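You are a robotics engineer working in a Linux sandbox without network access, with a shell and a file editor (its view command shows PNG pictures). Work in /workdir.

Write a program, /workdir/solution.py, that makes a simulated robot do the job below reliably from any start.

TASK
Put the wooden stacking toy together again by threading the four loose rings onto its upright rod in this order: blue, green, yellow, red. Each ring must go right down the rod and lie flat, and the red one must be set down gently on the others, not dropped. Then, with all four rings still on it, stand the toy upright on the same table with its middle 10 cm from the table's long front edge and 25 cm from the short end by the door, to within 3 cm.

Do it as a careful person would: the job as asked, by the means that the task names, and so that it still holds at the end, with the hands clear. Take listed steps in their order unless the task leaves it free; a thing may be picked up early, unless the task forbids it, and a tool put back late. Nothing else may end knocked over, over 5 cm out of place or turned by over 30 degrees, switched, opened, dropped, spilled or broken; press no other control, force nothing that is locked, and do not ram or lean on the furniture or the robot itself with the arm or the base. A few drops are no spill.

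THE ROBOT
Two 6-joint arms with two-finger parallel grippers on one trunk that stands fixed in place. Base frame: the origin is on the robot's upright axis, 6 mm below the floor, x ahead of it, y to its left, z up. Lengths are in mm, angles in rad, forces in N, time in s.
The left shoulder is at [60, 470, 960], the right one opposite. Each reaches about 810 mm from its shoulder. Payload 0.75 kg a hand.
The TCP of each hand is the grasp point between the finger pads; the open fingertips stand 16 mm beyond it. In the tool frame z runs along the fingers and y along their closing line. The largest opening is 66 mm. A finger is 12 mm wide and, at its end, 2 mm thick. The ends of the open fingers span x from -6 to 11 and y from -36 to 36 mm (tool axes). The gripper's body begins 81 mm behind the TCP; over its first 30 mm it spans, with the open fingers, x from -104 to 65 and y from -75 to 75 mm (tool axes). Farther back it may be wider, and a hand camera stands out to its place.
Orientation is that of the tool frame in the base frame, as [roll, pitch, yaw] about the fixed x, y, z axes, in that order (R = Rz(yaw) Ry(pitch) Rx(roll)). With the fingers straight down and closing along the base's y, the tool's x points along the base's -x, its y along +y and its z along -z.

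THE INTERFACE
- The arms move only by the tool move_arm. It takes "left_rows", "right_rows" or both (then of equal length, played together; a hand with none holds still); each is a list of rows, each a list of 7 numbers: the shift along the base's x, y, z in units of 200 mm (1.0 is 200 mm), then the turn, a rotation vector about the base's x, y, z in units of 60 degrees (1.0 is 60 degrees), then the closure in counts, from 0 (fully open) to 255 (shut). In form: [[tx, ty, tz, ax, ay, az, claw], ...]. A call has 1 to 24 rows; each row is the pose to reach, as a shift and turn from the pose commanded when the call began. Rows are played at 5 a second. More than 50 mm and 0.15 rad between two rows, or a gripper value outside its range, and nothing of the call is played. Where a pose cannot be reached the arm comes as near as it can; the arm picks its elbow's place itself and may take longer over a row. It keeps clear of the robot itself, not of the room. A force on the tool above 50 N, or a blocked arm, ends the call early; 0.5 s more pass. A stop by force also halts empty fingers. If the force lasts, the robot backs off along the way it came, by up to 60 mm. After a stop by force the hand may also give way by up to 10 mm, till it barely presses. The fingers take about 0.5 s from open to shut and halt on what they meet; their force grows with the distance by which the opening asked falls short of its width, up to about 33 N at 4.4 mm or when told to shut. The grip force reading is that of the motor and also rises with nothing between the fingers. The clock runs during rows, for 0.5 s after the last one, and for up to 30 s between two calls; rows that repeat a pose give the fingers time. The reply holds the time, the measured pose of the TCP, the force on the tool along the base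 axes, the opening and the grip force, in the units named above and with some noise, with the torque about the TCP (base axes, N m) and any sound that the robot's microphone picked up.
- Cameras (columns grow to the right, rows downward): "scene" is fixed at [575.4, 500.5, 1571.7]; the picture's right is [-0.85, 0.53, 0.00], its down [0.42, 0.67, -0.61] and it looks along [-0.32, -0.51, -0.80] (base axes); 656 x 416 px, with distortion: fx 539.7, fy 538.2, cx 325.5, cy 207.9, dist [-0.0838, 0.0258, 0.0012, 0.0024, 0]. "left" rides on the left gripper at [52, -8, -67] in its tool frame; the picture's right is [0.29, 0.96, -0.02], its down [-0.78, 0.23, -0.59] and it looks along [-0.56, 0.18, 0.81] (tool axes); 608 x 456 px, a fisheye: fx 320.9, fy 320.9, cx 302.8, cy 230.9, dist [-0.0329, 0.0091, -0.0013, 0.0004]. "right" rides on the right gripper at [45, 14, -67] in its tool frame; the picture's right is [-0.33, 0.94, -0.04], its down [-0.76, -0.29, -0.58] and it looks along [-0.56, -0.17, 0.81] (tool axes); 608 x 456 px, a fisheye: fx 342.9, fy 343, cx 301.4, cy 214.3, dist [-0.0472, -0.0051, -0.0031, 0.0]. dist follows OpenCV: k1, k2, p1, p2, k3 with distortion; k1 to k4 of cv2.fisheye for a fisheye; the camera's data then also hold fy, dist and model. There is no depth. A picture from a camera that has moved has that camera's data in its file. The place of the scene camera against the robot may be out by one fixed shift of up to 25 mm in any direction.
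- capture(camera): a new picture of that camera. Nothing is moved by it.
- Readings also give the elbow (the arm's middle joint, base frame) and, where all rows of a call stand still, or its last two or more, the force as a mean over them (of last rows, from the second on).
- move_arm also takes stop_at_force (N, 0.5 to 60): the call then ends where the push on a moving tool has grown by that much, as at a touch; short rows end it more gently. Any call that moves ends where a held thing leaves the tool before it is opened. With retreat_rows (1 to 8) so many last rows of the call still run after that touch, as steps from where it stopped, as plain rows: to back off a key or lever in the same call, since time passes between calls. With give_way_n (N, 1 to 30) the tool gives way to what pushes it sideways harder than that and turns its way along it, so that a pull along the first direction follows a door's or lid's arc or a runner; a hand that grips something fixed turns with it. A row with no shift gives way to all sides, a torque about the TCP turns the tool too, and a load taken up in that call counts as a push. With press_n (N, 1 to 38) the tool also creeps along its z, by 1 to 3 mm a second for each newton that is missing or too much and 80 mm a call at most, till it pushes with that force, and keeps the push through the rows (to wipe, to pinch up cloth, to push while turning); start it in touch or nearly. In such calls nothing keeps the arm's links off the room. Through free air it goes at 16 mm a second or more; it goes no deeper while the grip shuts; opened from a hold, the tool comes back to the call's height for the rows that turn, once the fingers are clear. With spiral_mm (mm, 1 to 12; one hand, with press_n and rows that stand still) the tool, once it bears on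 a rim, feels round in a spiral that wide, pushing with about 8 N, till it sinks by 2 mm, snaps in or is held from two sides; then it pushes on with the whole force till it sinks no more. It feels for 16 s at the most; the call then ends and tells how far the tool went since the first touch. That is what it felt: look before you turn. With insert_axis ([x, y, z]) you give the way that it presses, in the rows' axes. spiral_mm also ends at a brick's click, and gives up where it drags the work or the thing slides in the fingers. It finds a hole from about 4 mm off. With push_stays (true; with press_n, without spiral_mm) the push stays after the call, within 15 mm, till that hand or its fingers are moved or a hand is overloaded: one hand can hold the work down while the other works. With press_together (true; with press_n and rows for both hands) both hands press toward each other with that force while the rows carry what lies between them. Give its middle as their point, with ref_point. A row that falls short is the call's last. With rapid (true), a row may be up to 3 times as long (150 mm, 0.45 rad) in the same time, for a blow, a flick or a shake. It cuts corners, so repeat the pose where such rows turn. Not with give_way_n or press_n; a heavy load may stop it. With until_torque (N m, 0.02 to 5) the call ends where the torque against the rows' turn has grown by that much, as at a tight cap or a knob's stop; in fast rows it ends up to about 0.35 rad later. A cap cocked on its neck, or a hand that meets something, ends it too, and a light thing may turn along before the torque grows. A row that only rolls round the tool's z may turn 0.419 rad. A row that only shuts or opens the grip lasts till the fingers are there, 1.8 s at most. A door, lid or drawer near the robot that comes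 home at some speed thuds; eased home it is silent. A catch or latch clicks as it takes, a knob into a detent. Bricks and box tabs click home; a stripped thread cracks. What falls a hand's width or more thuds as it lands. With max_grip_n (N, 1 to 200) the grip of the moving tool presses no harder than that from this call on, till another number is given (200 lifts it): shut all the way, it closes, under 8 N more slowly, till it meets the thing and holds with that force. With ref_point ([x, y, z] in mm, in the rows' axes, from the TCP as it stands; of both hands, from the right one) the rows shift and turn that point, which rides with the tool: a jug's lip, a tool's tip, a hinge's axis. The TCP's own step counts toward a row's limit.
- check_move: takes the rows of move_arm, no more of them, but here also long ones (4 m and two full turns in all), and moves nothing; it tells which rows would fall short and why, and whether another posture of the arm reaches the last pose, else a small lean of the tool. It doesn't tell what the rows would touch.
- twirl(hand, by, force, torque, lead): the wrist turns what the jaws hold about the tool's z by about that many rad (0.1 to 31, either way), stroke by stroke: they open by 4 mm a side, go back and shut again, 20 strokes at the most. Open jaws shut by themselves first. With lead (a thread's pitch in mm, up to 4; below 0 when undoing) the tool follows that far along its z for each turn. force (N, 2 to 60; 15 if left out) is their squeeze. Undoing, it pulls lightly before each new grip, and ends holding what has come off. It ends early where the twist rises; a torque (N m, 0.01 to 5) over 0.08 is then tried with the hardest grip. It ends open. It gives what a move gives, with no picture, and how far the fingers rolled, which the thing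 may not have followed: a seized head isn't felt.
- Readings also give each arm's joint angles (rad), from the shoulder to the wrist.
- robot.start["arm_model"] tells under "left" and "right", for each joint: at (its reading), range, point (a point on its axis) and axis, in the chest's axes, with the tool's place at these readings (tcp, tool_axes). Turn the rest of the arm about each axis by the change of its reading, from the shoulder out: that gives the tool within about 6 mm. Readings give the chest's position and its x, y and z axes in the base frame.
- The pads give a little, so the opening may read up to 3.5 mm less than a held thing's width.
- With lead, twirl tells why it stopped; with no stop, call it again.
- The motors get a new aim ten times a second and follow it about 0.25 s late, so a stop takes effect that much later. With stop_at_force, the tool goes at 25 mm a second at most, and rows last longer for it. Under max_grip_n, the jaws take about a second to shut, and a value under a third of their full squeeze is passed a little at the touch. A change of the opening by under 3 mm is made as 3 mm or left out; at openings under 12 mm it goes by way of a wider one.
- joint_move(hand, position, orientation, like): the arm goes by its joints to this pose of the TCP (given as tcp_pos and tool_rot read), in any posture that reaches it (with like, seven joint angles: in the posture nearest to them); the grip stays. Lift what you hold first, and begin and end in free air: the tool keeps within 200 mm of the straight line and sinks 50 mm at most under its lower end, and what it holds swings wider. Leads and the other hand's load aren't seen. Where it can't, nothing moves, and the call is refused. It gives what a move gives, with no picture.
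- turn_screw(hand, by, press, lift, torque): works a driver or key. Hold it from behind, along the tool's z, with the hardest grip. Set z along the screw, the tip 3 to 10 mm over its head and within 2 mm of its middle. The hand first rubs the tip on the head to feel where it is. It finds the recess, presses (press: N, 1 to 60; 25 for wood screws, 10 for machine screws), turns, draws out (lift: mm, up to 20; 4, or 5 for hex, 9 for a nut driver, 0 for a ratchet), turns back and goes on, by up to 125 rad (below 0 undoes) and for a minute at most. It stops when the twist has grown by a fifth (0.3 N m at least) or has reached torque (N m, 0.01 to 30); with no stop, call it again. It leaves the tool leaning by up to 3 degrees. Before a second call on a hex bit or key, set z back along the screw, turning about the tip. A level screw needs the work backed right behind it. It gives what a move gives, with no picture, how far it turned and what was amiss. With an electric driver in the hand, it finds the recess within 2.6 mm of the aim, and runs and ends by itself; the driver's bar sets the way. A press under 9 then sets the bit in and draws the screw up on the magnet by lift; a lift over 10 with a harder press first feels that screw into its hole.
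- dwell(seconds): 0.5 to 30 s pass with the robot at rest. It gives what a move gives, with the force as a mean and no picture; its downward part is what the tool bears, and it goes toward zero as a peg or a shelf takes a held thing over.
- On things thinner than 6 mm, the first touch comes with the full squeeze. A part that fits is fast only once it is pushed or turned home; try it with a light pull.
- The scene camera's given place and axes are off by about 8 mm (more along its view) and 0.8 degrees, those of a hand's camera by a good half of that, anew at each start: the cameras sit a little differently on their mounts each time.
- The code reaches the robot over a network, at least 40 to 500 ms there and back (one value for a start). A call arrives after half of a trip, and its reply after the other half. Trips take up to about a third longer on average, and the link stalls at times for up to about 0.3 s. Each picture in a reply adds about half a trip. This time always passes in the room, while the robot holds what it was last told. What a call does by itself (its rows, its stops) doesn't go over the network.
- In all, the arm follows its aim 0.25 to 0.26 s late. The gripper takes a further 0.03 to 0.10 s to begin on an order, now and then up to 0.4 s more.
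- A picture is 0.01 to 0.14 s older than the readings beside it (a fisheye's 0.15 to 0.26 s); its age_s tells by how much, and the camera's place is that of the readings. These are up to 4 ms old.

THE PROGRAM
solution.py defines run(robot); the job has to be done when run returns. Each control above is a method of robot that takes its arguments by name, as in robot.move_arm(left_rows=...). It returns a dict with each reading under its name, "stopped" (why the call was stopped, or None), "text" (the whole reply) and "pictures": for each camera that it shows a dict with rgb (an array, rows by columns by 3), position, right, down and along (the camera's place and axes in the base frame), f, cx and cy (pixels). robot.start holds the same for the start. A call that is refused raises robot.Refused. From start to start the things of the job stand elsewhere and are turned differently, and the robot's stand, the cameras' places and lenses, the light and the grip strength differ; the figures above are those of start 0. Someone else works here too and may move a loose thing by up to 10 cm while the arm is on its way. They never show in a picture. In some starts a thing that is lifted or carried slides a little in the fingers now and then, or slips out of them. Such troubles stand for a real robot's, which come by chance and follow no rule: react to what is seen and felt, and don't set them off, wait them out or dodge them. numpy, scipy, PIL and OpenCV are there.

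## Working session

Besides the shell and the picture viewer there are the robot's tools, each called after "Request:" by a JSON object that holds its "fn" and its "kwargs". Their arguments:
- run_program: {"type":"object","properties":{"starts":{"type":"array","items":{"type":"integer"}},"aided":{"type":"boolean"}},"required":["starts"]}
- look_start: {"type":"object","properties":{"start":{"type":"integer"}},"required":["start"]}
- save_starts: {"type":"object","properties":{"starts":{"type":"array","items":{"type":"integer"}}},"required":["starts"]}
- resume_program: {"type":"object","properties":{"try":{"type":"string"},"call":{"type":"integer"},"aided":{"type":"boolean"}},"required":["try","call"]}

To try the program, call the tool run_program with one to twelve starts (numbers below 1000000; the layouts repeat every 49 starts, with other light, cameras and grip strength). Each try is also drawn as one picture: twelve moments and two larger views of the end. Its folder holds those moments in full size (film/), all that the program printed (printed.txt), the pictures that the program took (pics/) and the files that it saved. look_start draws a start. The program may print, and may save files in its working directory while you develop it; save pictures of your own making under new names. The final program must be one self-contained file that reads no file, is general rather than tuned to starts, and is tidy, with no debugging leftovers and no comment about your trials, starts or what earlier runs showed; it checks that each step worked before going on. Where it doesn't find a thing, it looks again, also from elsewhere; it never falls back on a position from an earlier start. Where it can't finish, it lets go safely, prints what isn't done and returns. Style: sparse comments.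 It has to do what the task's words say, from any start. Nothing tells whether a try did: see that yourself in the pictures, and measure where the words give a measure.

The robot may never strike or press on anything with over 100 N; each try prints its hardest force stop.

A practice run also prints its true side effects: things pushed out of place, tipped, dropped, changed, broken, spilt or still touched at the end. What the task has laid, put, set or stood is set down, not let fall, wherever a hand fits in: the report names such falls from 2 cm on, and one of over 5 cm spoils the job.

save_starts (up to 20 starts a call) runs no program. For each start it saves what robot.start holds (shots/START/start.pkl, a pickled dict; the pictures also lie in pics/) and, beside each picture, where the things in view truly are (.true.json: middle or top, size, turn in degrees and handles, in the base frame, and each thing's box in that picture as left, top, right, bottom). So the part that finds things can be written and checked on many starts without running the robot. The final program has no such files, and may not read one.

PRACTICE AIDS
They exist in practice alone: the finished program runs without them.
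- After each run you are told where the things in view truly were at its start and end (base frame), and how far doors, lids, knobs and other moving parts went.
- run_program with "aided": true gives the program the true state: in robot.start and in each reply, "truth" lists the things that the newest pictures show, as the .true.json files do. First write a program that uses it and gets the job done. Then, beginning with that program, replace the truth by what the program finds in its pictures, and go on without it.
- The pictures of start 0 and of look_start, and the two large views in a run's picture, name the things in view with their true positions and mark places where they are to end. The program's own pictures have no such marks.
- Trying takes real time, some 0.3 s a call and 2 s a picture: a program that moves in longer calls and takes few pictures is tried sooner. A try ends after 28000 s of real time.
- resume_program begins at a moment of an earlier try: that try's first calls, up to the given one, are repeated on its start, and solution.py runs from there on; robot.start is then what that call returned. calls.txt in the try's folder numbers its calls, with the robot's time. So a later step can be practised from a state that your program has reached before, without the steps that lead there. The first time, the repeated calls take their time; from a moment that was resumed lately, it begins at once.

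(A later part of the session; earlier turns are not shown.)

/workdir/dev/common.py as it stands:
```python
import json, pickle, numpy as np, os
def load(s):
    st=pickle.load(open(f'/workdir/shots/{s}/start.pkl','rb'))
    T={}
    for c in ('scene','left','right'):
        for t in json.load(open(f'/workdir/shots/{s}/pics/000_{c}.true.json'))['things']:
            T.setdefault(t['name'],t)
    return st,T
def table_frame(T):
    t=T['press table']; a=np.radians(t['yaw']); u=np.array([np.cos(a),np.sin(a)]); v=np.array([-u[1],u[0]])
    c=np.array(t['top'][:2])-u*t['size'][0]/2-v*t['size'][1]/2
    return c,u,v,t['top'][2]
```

```bash
cd /workdir/dev && python3 -c "
from common import *
np.set_printoptions(precision=0,suppress=True)
names=set()
for s in range(49):
    st,T=load(s); names|=set(T)
    if 'press table' not in T: print(s, T); continue
    c,u,v,z=table_frame(T)
    o=f'{s:2d} yaw {T[\"press table\"][\"yaw\"]:.0f} z {z:.0f} c {c} {T[\"press table\"][\"size\"]}'
    for n in ['stacking rings','blue ring','green ring','yellow ring','red ring']:
        if n not in T: o+=' | none'; continue
        t=T[n]; p=np.array(t['centre'][:2])-c
        o+=f' | {p@u:.0f},{p@v:.0f} {t[\"size\"][0]:.0f}'
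    if s>=20: print(o)
print(names)
for s in range(49):
    st,T=load(s); print(s, st['pictures']['scene']['position'], st['pictures']['scene']['f'], st['pictures']['scene']['rgb'].shape, st['left_tcp_pos'], st['right_tcp_pos'], st['pictures']['left']['f'],st['pictures']['left']['rgb'].shape,st['pictures']['left']['model'])
"
```

```text
20 {'blue ring': {'name': 'blue ring', 'centre': [405.0, 175.0, 752.0], 'size': [106.0, 101.0, 21.0], 'yaw': 141.0, 'tilt': 0, 'foot_top_z': [741.0, 762.0], 'box': [431, 249, 478, 286]}, 'stacking rings': {'name': 'stacking rings', 'centre': [325.0, 267.0, 808.0], 'size': [113.0, 113.0, 132.0], 'yaw': 123.0, 'tilt': 0, 'foot_top_z': [741.0, 874.0], 'box': [454, 199, 501, 257]}, 'green ring': {'name': 'green ring', 'centre': [483.0, 104.0, 752.0], 'size': [94.0, 89.0, 21.0], 'yaw': 141.0, 'tilt': 0, 'foot_top_z': [741.0, 762.0], 'box': [415, 280, 460, 317]}, 'yellow ring': {'name': 'yellow ring', 'centre': [575.0, 18.0, 752.0], 'size': [81.0, 77.0, 21.0], 'yaw': -168.0, 'tilt': 0, 'foot_top_z': [741.0, 762.0], 'box': [391, 321, 433, 359]}, 'red ring': {'name': 'red ring', 'centre': [506.0, 241.0, 752.0], 'size': [56.0, 54.0, 21.0], 'yaw': -97.0, 'tilt': 0, 'foot_top_z': [741.0, 762.0], 'box': [486, 285, 514, 310]}, 'heat press platen': {'name': 'heat press platen', 'centre': [699.0, 427.0, 1009.0], 'handles': [[664.0, 385.0, 1192.0]], 'moves': 'turns', 'axis': [-0.77, 0.63, 0.0], 'pivot': [784.0, 531.0, 883.0], 'now': 49.9, 'shut_open': [0.0, 50.0], 'box': [664, 169, 670, 269]}}
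21 yaw -40 z 728 c [248. 251.] [1526.0, 644.0] | 44,52 112 | 161,32 105 | 263,26 93 | 391,29 81 | 206,150 56
22 yaw -38 z 735 c [211. 202.] [1566.0, 665.0] | 42,59 113 | 164,34 106 | 270,28 94 | 398,28 81 | 233,144 57
23 yaw -44 z 720 c [242. 186.] [1549.0, 647.0] | 41,35 112 | 165,29 106 | 269,25 93 | 398,34 81 | 213,140 56
24 yaw -43 z 769 c [285. 121.] [1609.0, 674.0] | 40,50 117 | 168,34 110 | 276,28 97 | 396,77 84 | 249,146 59
25 yaw -51 z 725 c [279. 164.] [1534.0, 659.0] | 35,49 112 | 162,32 105 | 265,27 93 | 382,13 81 | 239,157 56
26 yaw -39 z 721 c [250. 207.] [1575.0, 657.0] | 52,51 112 | 169,25 106 | 275,20 93 | 403,28 81 | 231,142 56
27 yaw -48 z 731 c [296. 151.] [1519.0, 647.0] | 35,48 112 | 160,30 105 | 262,26 93 | 389,42 80 | 226,133 56
28 {'blue ring': {'name': 'blue ring', 'centre': [419.0, 165.0, 756.0], 'size': [110.0, 105.0, 22.0], 'yaw': 142.0, 'tilt': 0, 'foot_top_z': [745.0, 767.0], 'box': [414, 261, 459, 297]}, 'stacking rings': {'name': 'stacking rings', 'centre': [341.0, 260.0, 813.0], 'size': [117.0, 117.0, 137.0], 'yaw': 131.0, 'tilt': 0, 'foot_top_z': [745.0, 882.0], 'box': [441, 214, 487, 272]}, 'green ring': {'name': 'green ring', 'centre': [501.0, 94.0, 756.0], 'size': [97.0, 92.0, 22.0], 'yaw': 142.0, 'tilt': 0, 'foot_top_z': [745.0, 767.0], 'box': [393, 289, 435, 323]}, 'yellow ring': {'name': 'yellow ring', 'centre': [597.0, 18.0, 756.0], 'size': [84.0, 80.0, 22.0], 'yaw': 160.0, 'tilt': 0, 'foot_top_z': [745.0, 767.0], 'box': [370, 325, 409, 359]}, 'red ring': {'name': 'red ring', 'centre': [529.0, 248.0, 756.0], 'size': [58.0, 56.0, 22.0], 'yaw': 145.0, 'tilt': 0, 'foot_top_z': [745.0, 767.0], 'box': [470, 299, 496, 322]}, 'heat press platen': {'name': 'heat press platen', 'centre': [718.0, 436.0, 1023.0], 'handles': [[683.0, 392.0,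 1212.0]], 'moves': 'turns', 'axis': [-0.79, 0.62, 0.0], 'pivot': [805.0, 547.0, 892.0], 'now': 49.9, 'shut_open': [0.0, 50.0], 'box': [581, 160, 683, 399]}}
29 yaw -42 z 762 c [268. 169.] [1658.0, 682.0] | 43,50 118 | 176,30 111 | 287,25 98 | 397,69 85 | 253,139 59
30 {'blue ring': {'name': 'blue ring', 'centre': [363.0, 137.0, 768.0], 'size': [111.0, 105.0, 22.0], 'yaw': 139.0, 'tilt': 0, 'foot_top_z': [757.0, 779.0], 'box': [231, 269, 289, 316]}, 'stacking rings': {'name': 'stacking rings', 'centre': [272.0, 238.0, 826.0], 'size': [118.0, 118.0, 138.0], 'yaw': 125.0, 'tilt': 0, 'foot_top_z': [757.0, 896.0], 'box': [204, 301, 273, 383]}, 'green ring': {'name': 'green ring', 'centre': [444.0, 60.0, 768.0], 'size': [98.0, 93.0, 22.0], 'yaw': 139.0, 'tilt': 0, 'foot_top_z': [757.0, 779.0], 'box': [247, 233, 294, 270]}, 'yellow ring': {'name': 'yellow ring', 'centre': [532.0, -13.0, 768.0], 'size': [85.0, 81.0, 22.0], 'yaw': -119.0, 'tilt': 0, 'foot_top_z': [757.0, 779.0], 'box': [258, 201, 296, 230]}, 'red ring': {'name': 'red ring', 'centre': [492.0, 174.0, 768.0], 'size': [59.0, 56.0, 22.0], 'yaw': -43.0, 'tilt': 0, 'foot_top_z': [757.0, 779.0], 'box': [196, 250, 226, 275]}, 'heat press platen': {'name': 'heat press platen', 'centre': [677.0, 391.0, 1037.0], 'handles': [[640.0, 348.0, 1228.0]], 'moves': 'turns', 'axis': [-0.76, 0.65, 0.0], 'pivot': [770.0, 497.0, 906.0], 'now': 49.9, 'shut_open': [0.0, 50.0], 'box': [-3, 30, 76, 222]}}
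31 yaw -38 z 722 c [216. 280.] [1539.0, 658.0] | 38,56 111 | 160,36 105 | 264,29 92 | 374,24 80 | 207,147 56
32 yaw -39 z 738 c [211. 257.] [1564.0, 674.0] | 38,46 115 | 165,31 108 | 271,26 95 | 379,35 83 | 233,147 58
33 yaw -40 z 759 c [224. 225.] [1586.0, 675.0] | 41,48 115 | 170,27 108 | 276,23 95 | 407,11 83 | 216,140 58
34 yaw -48 z 756 c [278. 198.] [1593.0, 664.0] | 43,46 115 | 170,27 108 | 277,23 95 | 415,10 83 | 233,125 58
35 yaw -39 z 748 c [231. 260.] [1579.0, 681.0] | 40,54 115 | 165,34 108 | 271,29 95 | 392,29 83 | 191,170 58
36 yaw -41 z 766 c [236. 215.] [1596.0, 685.0] | 43,57 117 | 169,29 110 | 277,25 97 | 386,13 84 | 240,140 59
37 {'blue ring': {'name': 'blue ring', 'centre': [406.0, 148.0, 772.0], 'size': [110.0, 104.0, 22.0], 'yaw': 140.0, 'tilt': 0, 'foot_top_z': [761.0, 783.0], 'box': [390, 239, 434, 269]}, 'stacking rings': {'name': 'stacking rings', 'centre': [320.0, 246.0, 830.0], 'size': [117.0, 117.0, 137.0], 'yaw': 131.0, 'tilt': 0, 'foot_top_z': [761.0, 899.0], 'box': [392, 185, 436, 240]}, 'green ring': {'name': 'green ring', 'centre': [484.0, 75.0, 772.0], 'size': [97.0, 92.0, 22.0], 'yaw': 140.0, 'tilt': 0, 'foot_top_z': [761.0, 783.0], 'box': [393, 267, 435, 297]}, 'yellow ring': {'name': 'yellow ring', 'centre': [587.0, 8.0, 772.0], 'size': [84.0, 80.0, 22.0], 'yaw': 96.0, 'tilt': 0, 'foot_top_z': [761.0, 783.0], 'box': [408, 303, 447, 334]}, 'red ring': {'name': 'red ring', 'centre': [533.0, 188.0, 772.0], 'size': [58.0, 56.0, 22.0], 'yaw': 108.0, 'tilt': 0, 'foot_top_z': [761.0, 783.0], 'box': [449, 265, 474, 284]}, 'heat press platen': {'name': 'heat press platen', 'centre': [712.0, 405.0, 1039.0], 'handles': [[675.0, 362.0, 1228.0]], 'moves': 'turns', 'axis': [-0.76, 0.65, 0.0], 'pivot': [802.0, 512.0, 909.0], 'now': 49.9, 'shut_open':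 [0.0, 50.0], 'box': [551, 84, 662, 268]}}
38 yaw -40 z 767 c [308.  83.] [1622.0, 683.0] | 48,56 117 | 170,33 110 | 279,28 97 | 393,21 84 | 218,140 59
39 yaw -43 z 736 c [188. 212.] [1554.0, 645.0] | 46,51 112 | 165,28 105 | 270,23 93 | 377,22 80 | 203,128 56
40 yaw -40 z 751 c [231. 223.] [1579.0, 657.0] | 38,51 113 | 166,31 106 | 272,26 94 | 394,3 81 | 233,133 56
41 {'blue ring': {'name': 'blue ring', 'centre': [392.0, -212.0, 749.0], 'size': [108.0, 103.0, 22.0], 'yaw': 90.0, 'tilt': 0, 'foot_top_z': [738.0, 760.0], 'box': [374, 283, 433, 329]}, 'stacking rings': {'name': 'stacking rings', 'centre': [409.0, -82.0, 806.0], 'size': [115.0, 115.0, 135.0], 'yaw': 102.0, 'tilt': 0, 'foot_top_z': [738.0, 873.0], 'box': [315, 226, 374, 301]}, 'green ring': {'name': 'green ring', 'centre': [388.0, -320.0, 749.0], 'size': [95.0, 91.0, 22.0], 'yaw': 90.0, 'tilt': 0, 'foot_top_z': [738.0, 760.0], 'box': [432, 306, 486, 350]}, 'yellow ring': {'name': 'yellow ring', 'centre': [423.0, -429.0, 749.0], 'size': [83.0, 79.0, 22.0], 'yaw': -101.0, 'tilt': 0, 'foot_top_z': [738.0, 760.0], 'box': [500, 315, 549, 355]}, 'red ring': {'name': 'red ring', 'centre': [505.0, -265.0, 749.0], 'size': [58.0, 55.0, 22.0], 'yaw': -113.0, 'tilt': 0, 'foot_top_z': [738.0, 760.0], 'box': [434, 265, 464, 290]}, 'heat press power switch': {'name': 'heat press power switch', 'centre': [595.0, -445.0, 818.0], 'handles': [[595.0, -443.0, 823.0]], 'moves': 'turns', 'axis': [1.0, 0.01, 0.0], 'pivot': [595.0, -450.0, 806.0], 'now': -0.0, 'shut_open': [0.0, 48.0]}, 'taped coaster': {'name': 'taped coaster', 'centre': [441.0, -548.0, 740.0], 'size': [95.0, 95.0, 4.0], 'yaw': 109.0, 'tilt': 0, 'foot_top_z': [738.0, 742.0], 'box': [560, 330, 629, 382]}, 'wrapped mug': {'name': 'wrapped mug', 'centre': [441.0, -688.0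, 786.0], 'size': [117.0, 80.0, 96.0], 'yaw': -134.0, 'tilt': 0, 'foot_top_z': [738.0, 834.0], 'handles': [[405.0, -725.0, 793.0]], 'box': [646, 320, 673, 393]}}
42 {'blue ring': {'name': 'blue ring', 'centre': [385.0, 180.0, 790.0], 'size': [111.0, 105.0, 22.0], 'yaw': 139.0, 'tilt': 0, 'foot_top_z': [779.0, 801.0], 'box': [409, 239, 455, 277]}, 'stacking rings': {'name': 'stacking rings', 'centre': [298.0, 277.0, 848.0], 'size': [118.0, 118.0, 138.0], 'yaw': 131.0, 'tilt': 0, 'foot_top_z': [779.0, 917.0], 'box': [431, 188, 476, 245]}, 'green ring': {'name': 'green ring', 'centre': [464.0, 105.0, 790.0], 'size': [98.0, 93.0, 22.0], 'yaw': 139.0, 'tilt': 0, 'foot_top_z': [779.0, 801.0], 'box': [392, 270, 435, 307]}, 'yellow ring': {'name': 'yellow ring', 'centre': [587.0, 27.0, 790.0], 'size': [85.0, 81.0, 22.0], 'yaw': 144.0, 'tilt': 0, 'foot_top_z': [779.0, 801.0], 'box': [376, 322, 418, 362]}, 'red ring': {'name': 'red ring', 'centre': [504.0, 220.0, 790.0], 'size': [59.0, 56.0, 22.0], 'yaw': -169.0, 'tilt': 0, 'foot_top_z': [779.0, 801.0], 'box': [453, 281, 480, 306]}, 'heat press platen': {'name': 'heat press platen', 'centre': [697.0, 437.0, 1059.0], 'handles': [[660.0, 394.0, 1249.0]], 'moves': 'turns', 'axis': [-0.76, 0.65, 0.0], 'pivot': [788.0, 543.0, 928.0], 'now': 49.9, 'shut_open': [0.0, 50.0], 'box': [625, 154, 673, 371]}}
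43 yaw -51 z 771 c [301.  90.] [1636.0, 678.0] | 38,52 117 | 174,29 110 | 285,23 97 | 427,33 84 | 229,143 59
44 yaw -39 z 739 c [246. 203.] [1556.0, 644.0] | 44,54 112 | 164,30 105 | 268,25 93 | 387,58 80 | 217,153 56
45 yaw -49 z 739 c [264. 186.] [1567.0, 663.0] | 41,48 115 | 166,30 108 | 272,25 95 | 386,53 83 | 234,145 58
46 yaw -51 z 749 c [269. 213.] [1594.0, 677.0] | 40,47 115 | 168,32 108 | 275,26 95 | 405,65 83 | 205,149 58
47 yaw -47 z 751 c [251. 200.] [1609.0, 677.0] | 42,25 117 | 172,27 110 | 281,23 97 | 391,57 84 | 248,134 58
48 yaw -52 z 761 c [317. 145.] [1597.0, 693.0] | 44,48 117 | 171,27 110 | 278,22 97 | 409,18 84 | 224,148 59
{'wrapped mug', 'red ring', 'blue ring', 'heat press power switch', 'press table', 'heat press', 'taped coaster', 'green ring', 'press timer', 'stacking rings', 'yellow ring', 'dial', 'heat press platen'}
0 [ 575.  500. 1572.] 539.7 (416, 656, 3) [340.3, 243.7, 1074.3] [288.2, -30.9, 1052.1] 320.9 (456, 608, 3) fisheye
1 [  -2.  406. 1631.] 523.9 (416, 656, 3) [425.1, 366.6, 1076.5] [288.2, -35.4, 1074.2] 335.2 (456, 608, 3) fisheye
2 [ 702. -232. 1534.] 398.1 (416, 656, 3) [310.0, 281.9, 1162.0] [290.1, 10.7, 1041.5] 340.2 (456, 608, 3) fisheye
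3 [ -29.  297. 1676.] 527.1 (416, 656, 3) [317.0, 274.6, 1153.9] [395.1, -469.3, 1035.9] 349.3 (456, 608, 3) fisheye
4 [ 928. -217. 1489.] 397.8 (416, 656, 3) [407.7, 341.4, 1058.4] [283.8, -60.5, 1057.8] 338.2 (456, 608, 3) fisheye
5 [ 900. -180. 1479.] 388.5 (416, 656, 3) [361.9, 303.8, 1082.6] [286.4, -45.2, 1069.0] 342.5 (456, 608, 3) fisheye
6 [ 895.  186. 1536.] 388.8 (416, 656, 3) [323.7, 400.9, 1088.8] [290.6, -0.5, 1064.8] 335.7 (456, 608, 3) fisheye
7 [-122.  456. 1422.] 545.1 (416, 656, 3) [307.7, 176.7, 1062.4] [286.1, -49.6, 1091.9] 344.8 (456, 608, 3) fisheye
8 [ 902.  -47. 1406.] 395.4 (416, 656, 3) [308.8, 282.4, 1156.6] [289.5, -25.0, 1083.3] 355.4 (456, 608, 3) fisheye
9 [-278. -273. 1712.] 523.9 (416, 656, 3) [396.5, 470.6, 1125.6] [317.9, -388.2, 1129.7] 346.0 (456, 608, 3) fisheye
10 [ 550. -564. 1366.] 492.2 (416, 656, 3) [292.7, 200.7, 1115.0] [286.6, -45.2, 1045.9] 360.4 (456, 608, 3) fisheye
11 [ 799.  125. 1585.] 397.4 (416, 656, 3) [332.7, 311.6, 1107.7] [290.2, -11.5, 1054.3] 367.3 (456, 608, 3) fisheye
12 [-139.  390. 1499.] 550.6 (416, 656, 3) [341.7, 293.3, 1097.4] [288.9, -22.4, 1048.6] 328.9 (456, 608, 3) fisheye
13 [ 689. -359. 1587.] 408.2 (416, 656, 3) [308.6, 174.6, 1081.0] [279.5, -76.2, 1079.9] 340.5 (456, 608, 3) fisheye
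14 [-188.  256. 1619.] 545.1 (416, 656, 3) [377.8, 350.2, 1076.8] [395.6, -471.1, 1035.9] 358.4 (456, 608, 3) fisheye
15 [ 887.  325. 1540.] 485.0 (416, 656, 3) [257.4, 133.1, 1120.8] [283.7, -62.7, 1070.3] 353.6 (456, 608, 3) fisheye
16 [ 766. -440. 1400.] 391.4 (416, 656, 3) [342.1, 241.4, 1081.8] [288.2, -29.2, 1058.6] 360.2 (456, 608, 3) fisheye
17 [ -73.  448. 1470.] 534.4 (416, 656, 3) [316.5, 273.8, 1140.4] [284.3, -57.7, 1063.9] 323.7 (456, 608, 3) fisheye
18 [ 991. -186. 1394.] 403.0 (416, 656, 3) [291.1, 202.9, 1130.5] [286.0, -47.2, 1095.5] 329.8 (456, 608, 3) fisheye
19 [ 926.  -80. 1538.] 371.6 (416, 656, 3) [268.5, 231.0, 1151.5] [287.8, -40.9, 1096.8] 359.1 (456, 608, 3) fisheye
20 [1026. -211. 1509.] 427.8 (416, 656, 3) [333.4, 336.2, 1093.7] [395.3, -469.3, 1036.0] 336.6 (456, 608, 3) fisheye
21 [ 950.  -73. 1447.] 395.2 (416, 656, 3) [330.0, 359.0, 1083.8] [289.1, -14.8, 1044.9] 360.0 (456, 608, 3) fisheye
22 [ -78.  353. 1568.] 539.7 (416, 656, 3) [340.5, 369.1, 1112.1] [290.7, 2.7, 1056.0] 329.0 (456, 608, 3) fisheye
23 [ 944. -185. 1417.] 392.0 (416, 656, 3) [377.1, 300.8, 1071.2] [343.8, -86.0, 1036.3] 357.7 (456, 608, 3) fisheye
24 [ 989.  144. 1543.] 399.8 (416, 656, 3) [297.4, 193.8, 1092.3] [268.9, -109.8, 1128.6] 362.6 (456, 608, 3) fisheye
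25 [ 730. -340. 1535.] 416.9 (416, 656, 3) [284.4, 212.1, 1138.0] [284.1, -57.3, 1040.0] 332.7 (456, 608, 3) fisheye
26 [ 985.  183. 1440.] 416.1 (416, 656, 3) [339.8, 244.0, 1039.1] [289.8, -16.4, 1036.3] 349.7 (456, 608, 3) fisheye
27 [ 862. -327. 1485.] 379.1 (416, 656, 3) [287.8, 207.0, 1141.6] [282.0, -67.3, 1046.9] 322.8 (456, 608, 3) fisheye
28 [1338. -167. 1710.] 534.4 (416, 656, 3) [340.0, 378.5, 1131.3] [395.5, -469.1, 1035.9] 349.1 (456, 608, 3) fisheye
29 [ 965.  214. 1517.] 430.8 (416, 656, 3) [333.0, 254.4, 1087.4] [288.0, -35.4, 1085.3] 328.2 (456, 608, 3) fisheye
30 [-236.  425. 1556.] 516.6 (416, 656, 3) [309.9, 281.9, 1161.4] [299.7, -470.1, 1157.7] 356.3 (456, 608, 3) fisheye
31 [ 831.  443. 1516.] 472.0 (416, 656, 3) [357.9, 474.8, 1107.6] [290.2, 14.0, 1040.0] 363.4 (456, 608, 3) fisheye
32 [ 797.  249. 1594.] 392.3 (416, 656, 3) [244.2, 339.4, 1189.6] [290.3, -2.8, 1057.3] 351.9 (456, 608, 3) fisheye
33 [ 814.  108. 1628.] 402.3 (416, 656, 3) [290.4, 301.6, 1171.0] [288.3, -32.3, 1078.5] 321.5 (456, 608, 3) fisheye
34 [ 888. -310. 1465.] 390.5 (416, 656, 3) [281.6, 215.8, 1150.2] [278.1, -81.3, 1076.2] 336.2 (456, 608, 3) fisheye
35 [ 965. -136. 1614.] 443.4 (416, 656, 3) [282.9, 309.1, 1137.2] [395.3, -469.2, 1036.1] 353.9 (456, 608, 3) fisheye
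36 [1023.   21. 1363.] 414.6 (416, 656, 3) [314.3, 277.1, 1166.6] [288.9, -28.5, 1088.3] 337.6 (456, 608, 3) fisheye
37 [1116. -723. 1630.] 539.7 (416, 656, 3) [386.7, 384.2, 1126.8] [300.3, -469.9, 1157.4] 363.3 (456, 608, 3) fisheye
38 [ 836. -287. 1610.] 401.3 (416, 656, 3) [265.8, 117.1, 1091.4] [262.8, -122.9, 1090.3] 340.8 (456, 608, 3) fisheye
39 [ 839. -120. 1463.] 382.3 (416, 656, 3) [317.8, 271.7, 1089.3] [288.6, -28.2, 1050.4] 342.1 (456, 608, 3) fisheye
40 [1122.   90. 1798.] 550.6 (416, 656, 3) [276.7, 314.4, 1187.5] [289.9, -16.0, 1067.3] 341.3 (456, 608, 3) fisheye
41 [-317. -418. 1499.] 545.1 (416, 656, 3) [396.3, 469.6, 1112.5] [336.8, -429.6, 1118.0] 350.2 (456, 608, 3) fisheye
42 [ 998. -182. 1582.] 421.0 (416, 656, 3) [366.2, 439.5, 1141.8] [299.8, -470.3, 1158.2] 345.3 (456, 608, 3) fisheye
43 [ 606. -502. 1636.] 416.4 (416, 656, 3) [271.2, 104.9, 1093.5] [259.2, -130.3, 1135.5] 325.9 (456, 608, 3) fisheye
44 [ 852.   62. 1588.] 373.7 (416, 656, 3) [328.7, 306.9, 1087.0] [287.1, -42.6, 1053.7] 353.0 (456, 608, 3) fisheye
45 [ 914.   93. 1530.] 413.2 (416, 656, 3) [291.3, 200.8, 1102.6] [281.9, -69.0, 1099.6] 340.7 (456, 608, 3) fisheye
46 [ 933.   19. 1537.] 394.2 (416, 656, 3) [340.9, 244.2, 1095.1] [287.5, -40.8, 1068.7] 337.6 (456, 608, 3) fisheye
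47 [-139.  449. 1446.] 523.9 (416, 656, 3) [349.3, 231.0, 1074.4] [287.8, -38.8, 1073.6] 339.6 (456, 608, 3) fisheye
48 [ 888.  219. 1588.] 561.6 (416, 656, 3) [260.8, 128.7, 1084.9] [278.6, -82.2, 1114.0] 331.4 (456, 608, 3) fisheye
```

View /workdir/dev/m_scene0.png

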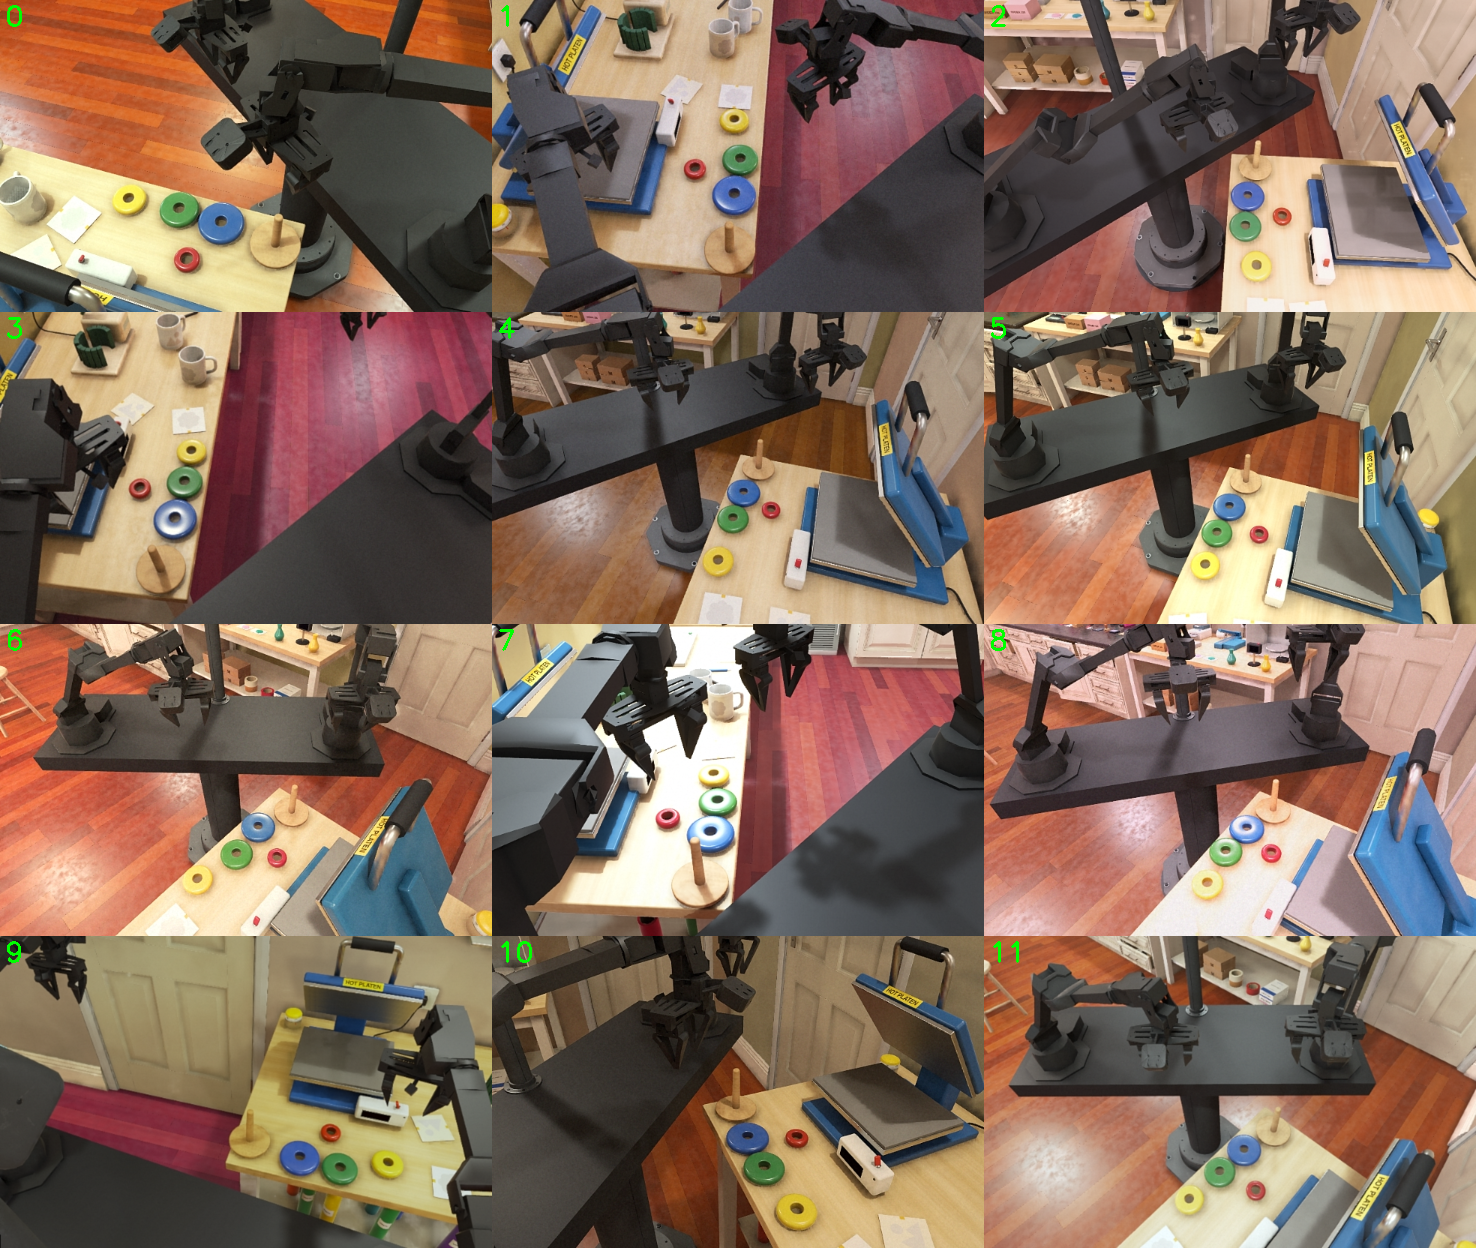

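View /workdir/dev/m_scene3.png

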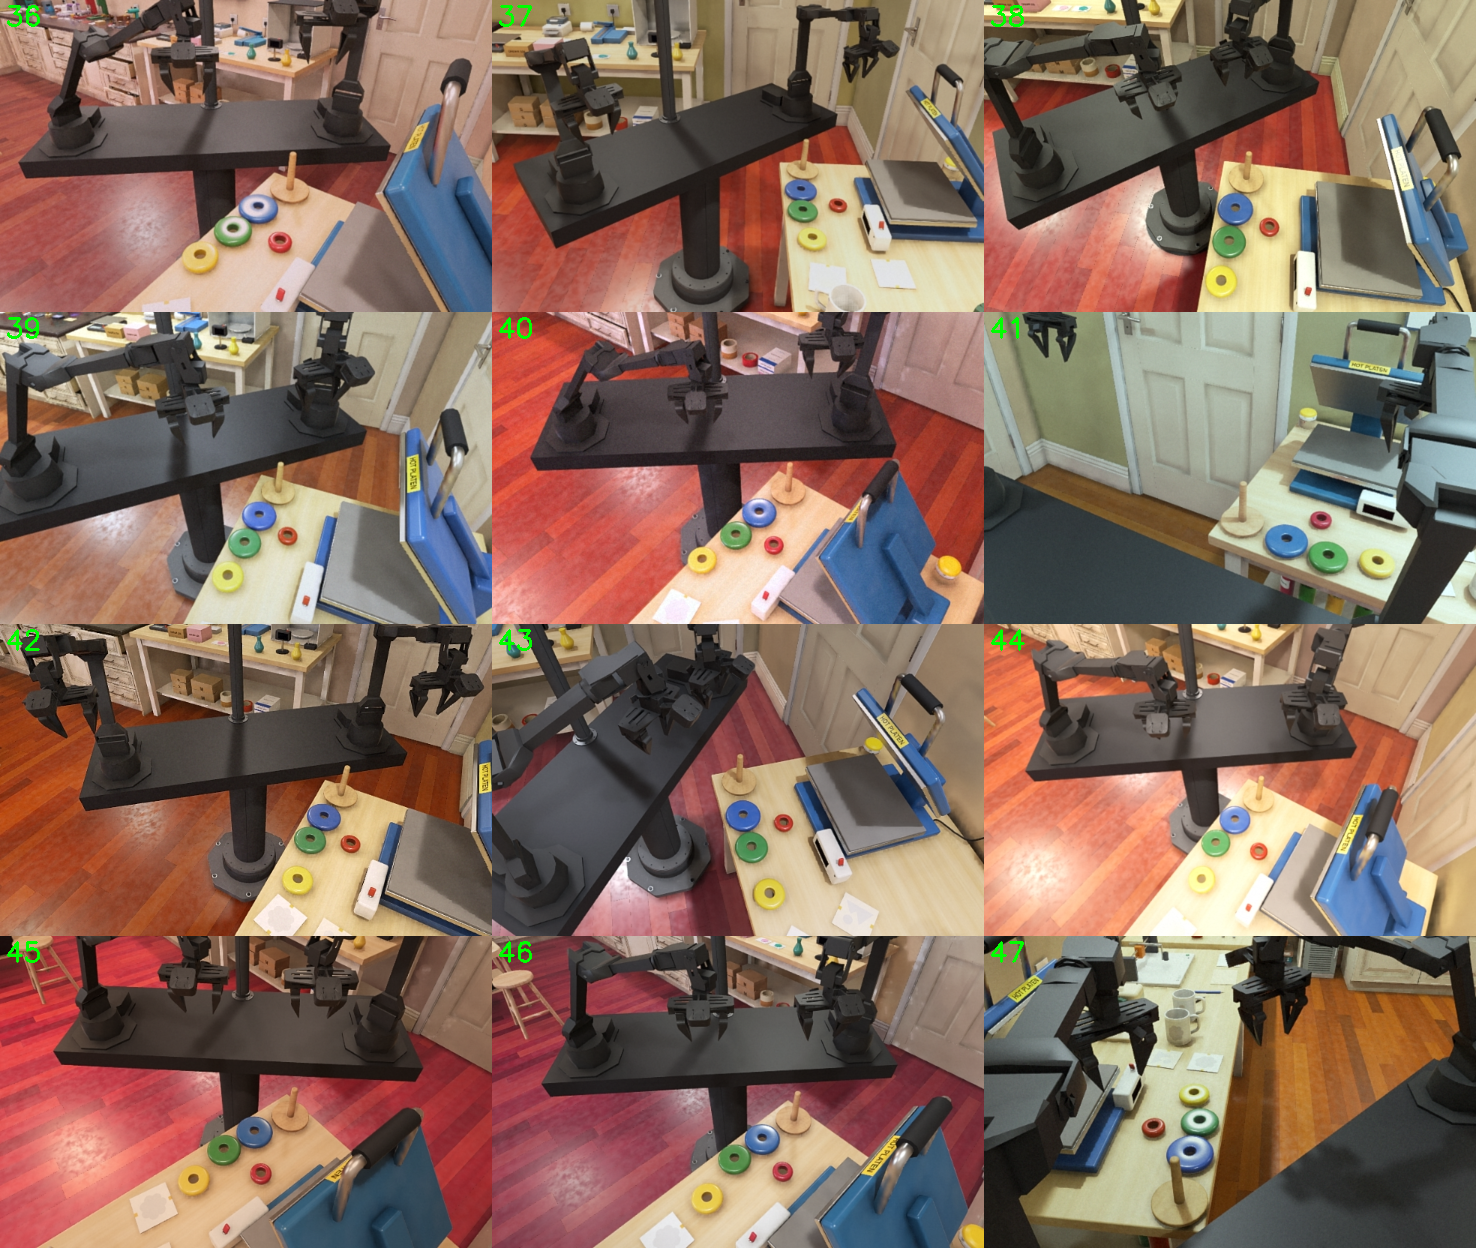

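```bash
cd /workdir/dev && python3 - <<'EOF'
import cv2, numpy as np
for cam in ('left','right'):
  for k in range(4):
    ims=[]
    for s in range(k*12,k*12+12):
        im=cv2.imread(f'/workdir/shots/{s}/pics/000_{cam}.png'); im=cv2.resize(im,(456,342)); cv2.putText(im,str(s),(5,25),0,0.9,(0,255,0),2); ims.append(im)
    cv2.imwrite(f'/workdir/dev/m_{cam}{k}.png',np.vstack([np.hstack(ims[i*3:i*3+3]) for i in range(4)]))
im=cv2.imread('/workdir/shots/10/pics/000_scene.png')[130:390,250:480]
cv2.imwrite('z.png',cv2.resize(im,None,fx=4,fy=4,interpolation=cv2.INTER_CUBIC))
EOF
```

```text
(no output)
```

View /workdir/dev/m_left0.png

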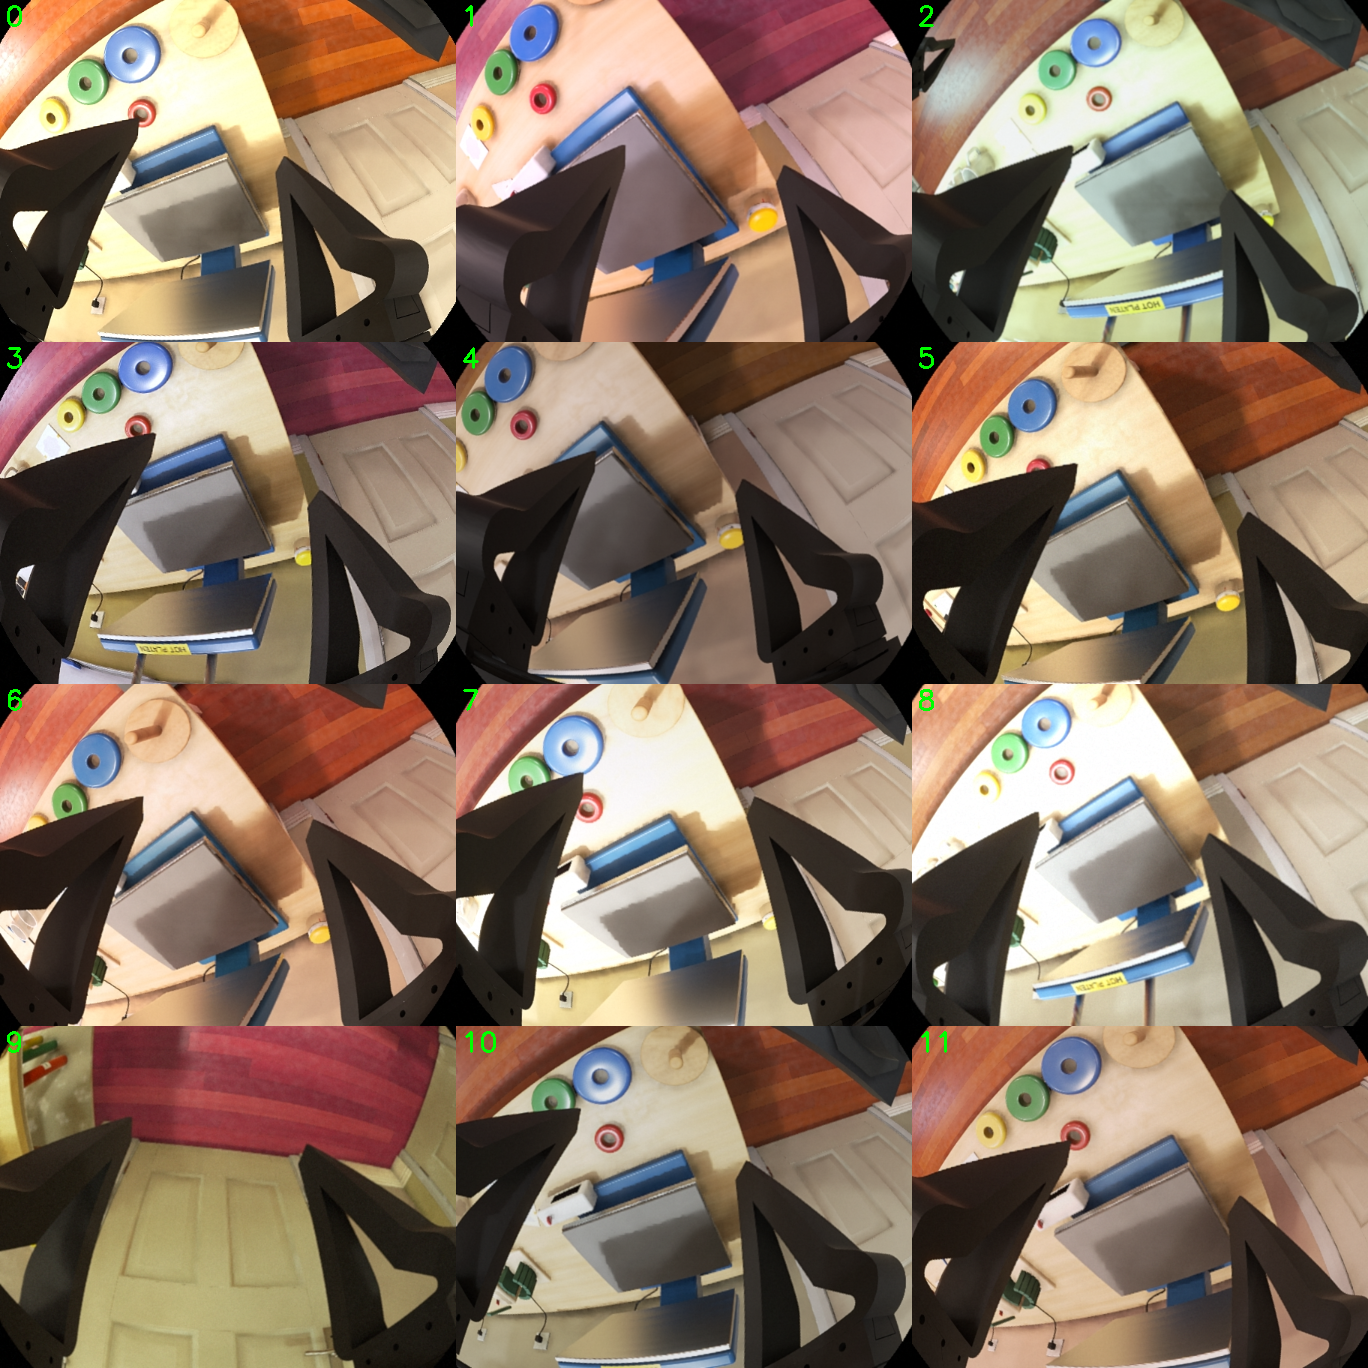

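View /workdir/dev/z.png

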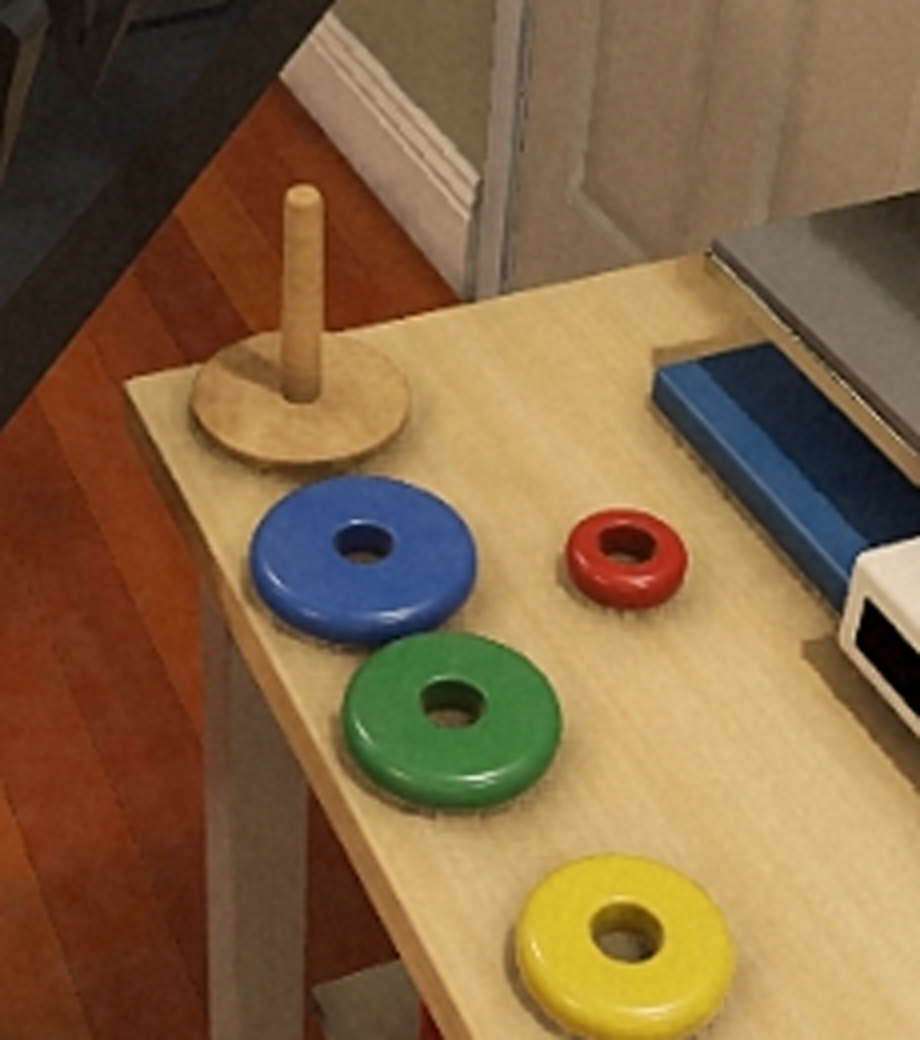

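```bash
cd /workdir/dev && cat > rec.py <<'EOF'


import pickle as _pk, time as _tm
class _Rec:
    def __init__(s, robot):
        s._r = robot; s.start = robot.start; s.Refused = robot.Refused; s.n = 0; s.t0 = _tm.time()
        s._save('start', {}, robot.start)
    def _save(s, name, kw, r):
        d = {k: v for k, v in r.items() if k != 'pictures'}
        d['pictures'] = {}
        for c, p in (r.get('pictures') or {}).items():
            q = dict(p); q['rgb'] = cv2.imencode('.png', np.asarray(p['rgb']))[1]; d['pictures'][c] = q
        _pk.dump((name, kw, d), open(f'call_{s.n:03d}.pkl', 'wb')); s.n += 1
    def __getattr__(s, name):
        f = getattr(s._r, name)
        def g(**kw):
            t = _tm.time()
            r = f(**kw)
            s.last = r
            print(f'  [{s.n}] {name} t={r.get("time")} real={_tm.time()-t:.1f} pics={list(r.get("pictures") or {})} stopped={r.get("stopped")}')
            s._save(name, kw, r)
            return r
        return g
_run = run
def run(robot):
    _run(_Rec(robot))
EOF
cat > exp_base.py <<'EOF'
import numpy as np, cv2
from scipy.spatial.transform import Rotation as Rot
np.set_printoptions(precision=1, suppress=True, linewidth=200)
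Z=np.array([0,0,1.])
def unit(v): return np.asarray(v,float)/np.linalg.norm(v)
def hv(a): return np.array([np.cos(a),np.sin(a),0.])
def frame(z,x):
    z=unit(z); x=unit(x-z*(x@z)); return np.column_stack([x,np.cross(z,x),z])
def down(az,tilt=0):
    x=hv(az); return frame(-Z*np.cos(tilt)+x*np.sin(tilt), x*np.cos(tilt)+Z*np.sin(tilt))
class Arm:
    def __init__(s,robot,n):
        s.r=robot;s.n=n;s.upd(robot.start);s.cp=s.p.copy();s.cR=s.R.copy();s.claw=0
    def upd(s,r):
        s.last=r
        s.p=np.array(r[s.n+'_tcp_pos']);s.R=Rot.from_euler('xyz',r[s.n+'_tool_rot']).as_matrix()
    def rows(s,p,R,step=30,hold=0):
        d=p-s.cp; w=Rot.from_matrix(R@s.cR.T).as_rotvec()
        n=max(1,int(np.ceil(max(np.linalg.norm(d)/step,np.linalg.norm(w)/0.14))))
        return [[*(d*min(1,(i+1)/n)/200),*(w*min(1,(i+1)/n)/np.radians(60)),s.claw] for i in range(n+hold)]
    def go(s,p=None,R=None,step=30,hold=0,width=None,**kw):
        p=s.cp if p is None else np.array(p,float); R=s.cR if R is None else R
        if width is not None: s.claw=float(np.clip(255*(1-width/66),0,255))
        while True:
            rows=s.rows(p,R,step,hold); more=len(rows)>24; rows=rows[:24]
            r=s.r.move_arm(**{s.n+'_rows':[[float(v) for v in x] for x in rows]},**kw)
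            s.cp=s.cp+np.array(rows[-1][:3])*200; s.cR=Rot.from_rotvec(np.array(rows[-1][3:6])*np.radians(60)).as_matrix()@s.cR
            if not more: break
        s.upd(r); s.show(); return r
    def jm(s,p,R,**kw):
        r=s.r.joint_move(hand=s.n,position=[float(v) for v in p],orientation=[float(v) for v in Rot.from_matrix(R).as_euler('xyz')],**kw)
        s.cp=np.array(p,float); s.cR=R; s.upd(r); s.show(); return r
    def show(s):
        r=s.last
        print(s.n,'cmd',s.cp,'err',s.p-s.cp,'rot',np.degrees(Rot.from_matrix(s.R@s.cR.T).as_rotvec()),'F',r[s.n+'_force'],'w',r[s.n+'_gripper_width'],r[s.n+'_gripper_force'],'q',r[s.n+'_joint angles'])
def truth(r):
    t=r.get('truth'); t=t['things'] if isinstance(t,dict) else t
    return {x['name']:x for x in t or []}
EOF
cat > exp1.py <<'EOF'
def run(robot):
    L=Arm(robot,'left'); R=Arm(robot,'right')
    T=truth(robot.start); toy=np.array(T['stacking rings']['centre']); zt=T['stacking rings']['foot_top_z'][0]; toy[2]=zt
    blue=np.array(T['blue ring']['centre'])
    r=L.go([420,130,zt+260],down(np.pi,0.4)); print(r['text'])
    L.go([420,130,zt+200],down(np.pi*0.75,0.3))
    L.go([420,130,zt+200],down(np.pi*1.25,0.3))
    L.go([440,150,zt+120],down(np.pi*1.25,0.0))
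    L.go(width=45)
    L.go(width=20)
    L.go(width=0)
    L.go([440,150,zt+230],down(np.pi*1.25,0.0),width=66)
    L.go(toy+[25,-15,230],down(np.pi*0.85,0.35))
    a=hv(np.arctan2(toy[1]+470,toy[0]-60)); side=np.cross(Z,a)
    Rh=frame(a,side)
    p=toy-a*120+Z*170
    rows=R.rows(p,Rh)
    print(robot.check_move(right_rows=[[float(v) for v in rows[-1]]]))
    R.go(p,Rh)
    R.go(toy-a*120+Z*120,width=25)
    R.go(toy-a*90+Z*70)
    R.go(toy-a*55+Z*70)
    R.go(toy-a*55+Z*170)
    r=robot.capture(camera='left'); print(r['text'])
    r=robot.dwell(seconds=0.5); print(r['text'])
    r=R.jm(toy-a*150+Z*170,Rh); print(r['text'])
    r=R.jm(toy-a*147+Z*170,Rh)
    r=R.jm(toy-a*144+Z*170,Rh)
EOF
cat exp_base.py exp1.py rec.py > ../solution.py
```

```text
(no output)
```

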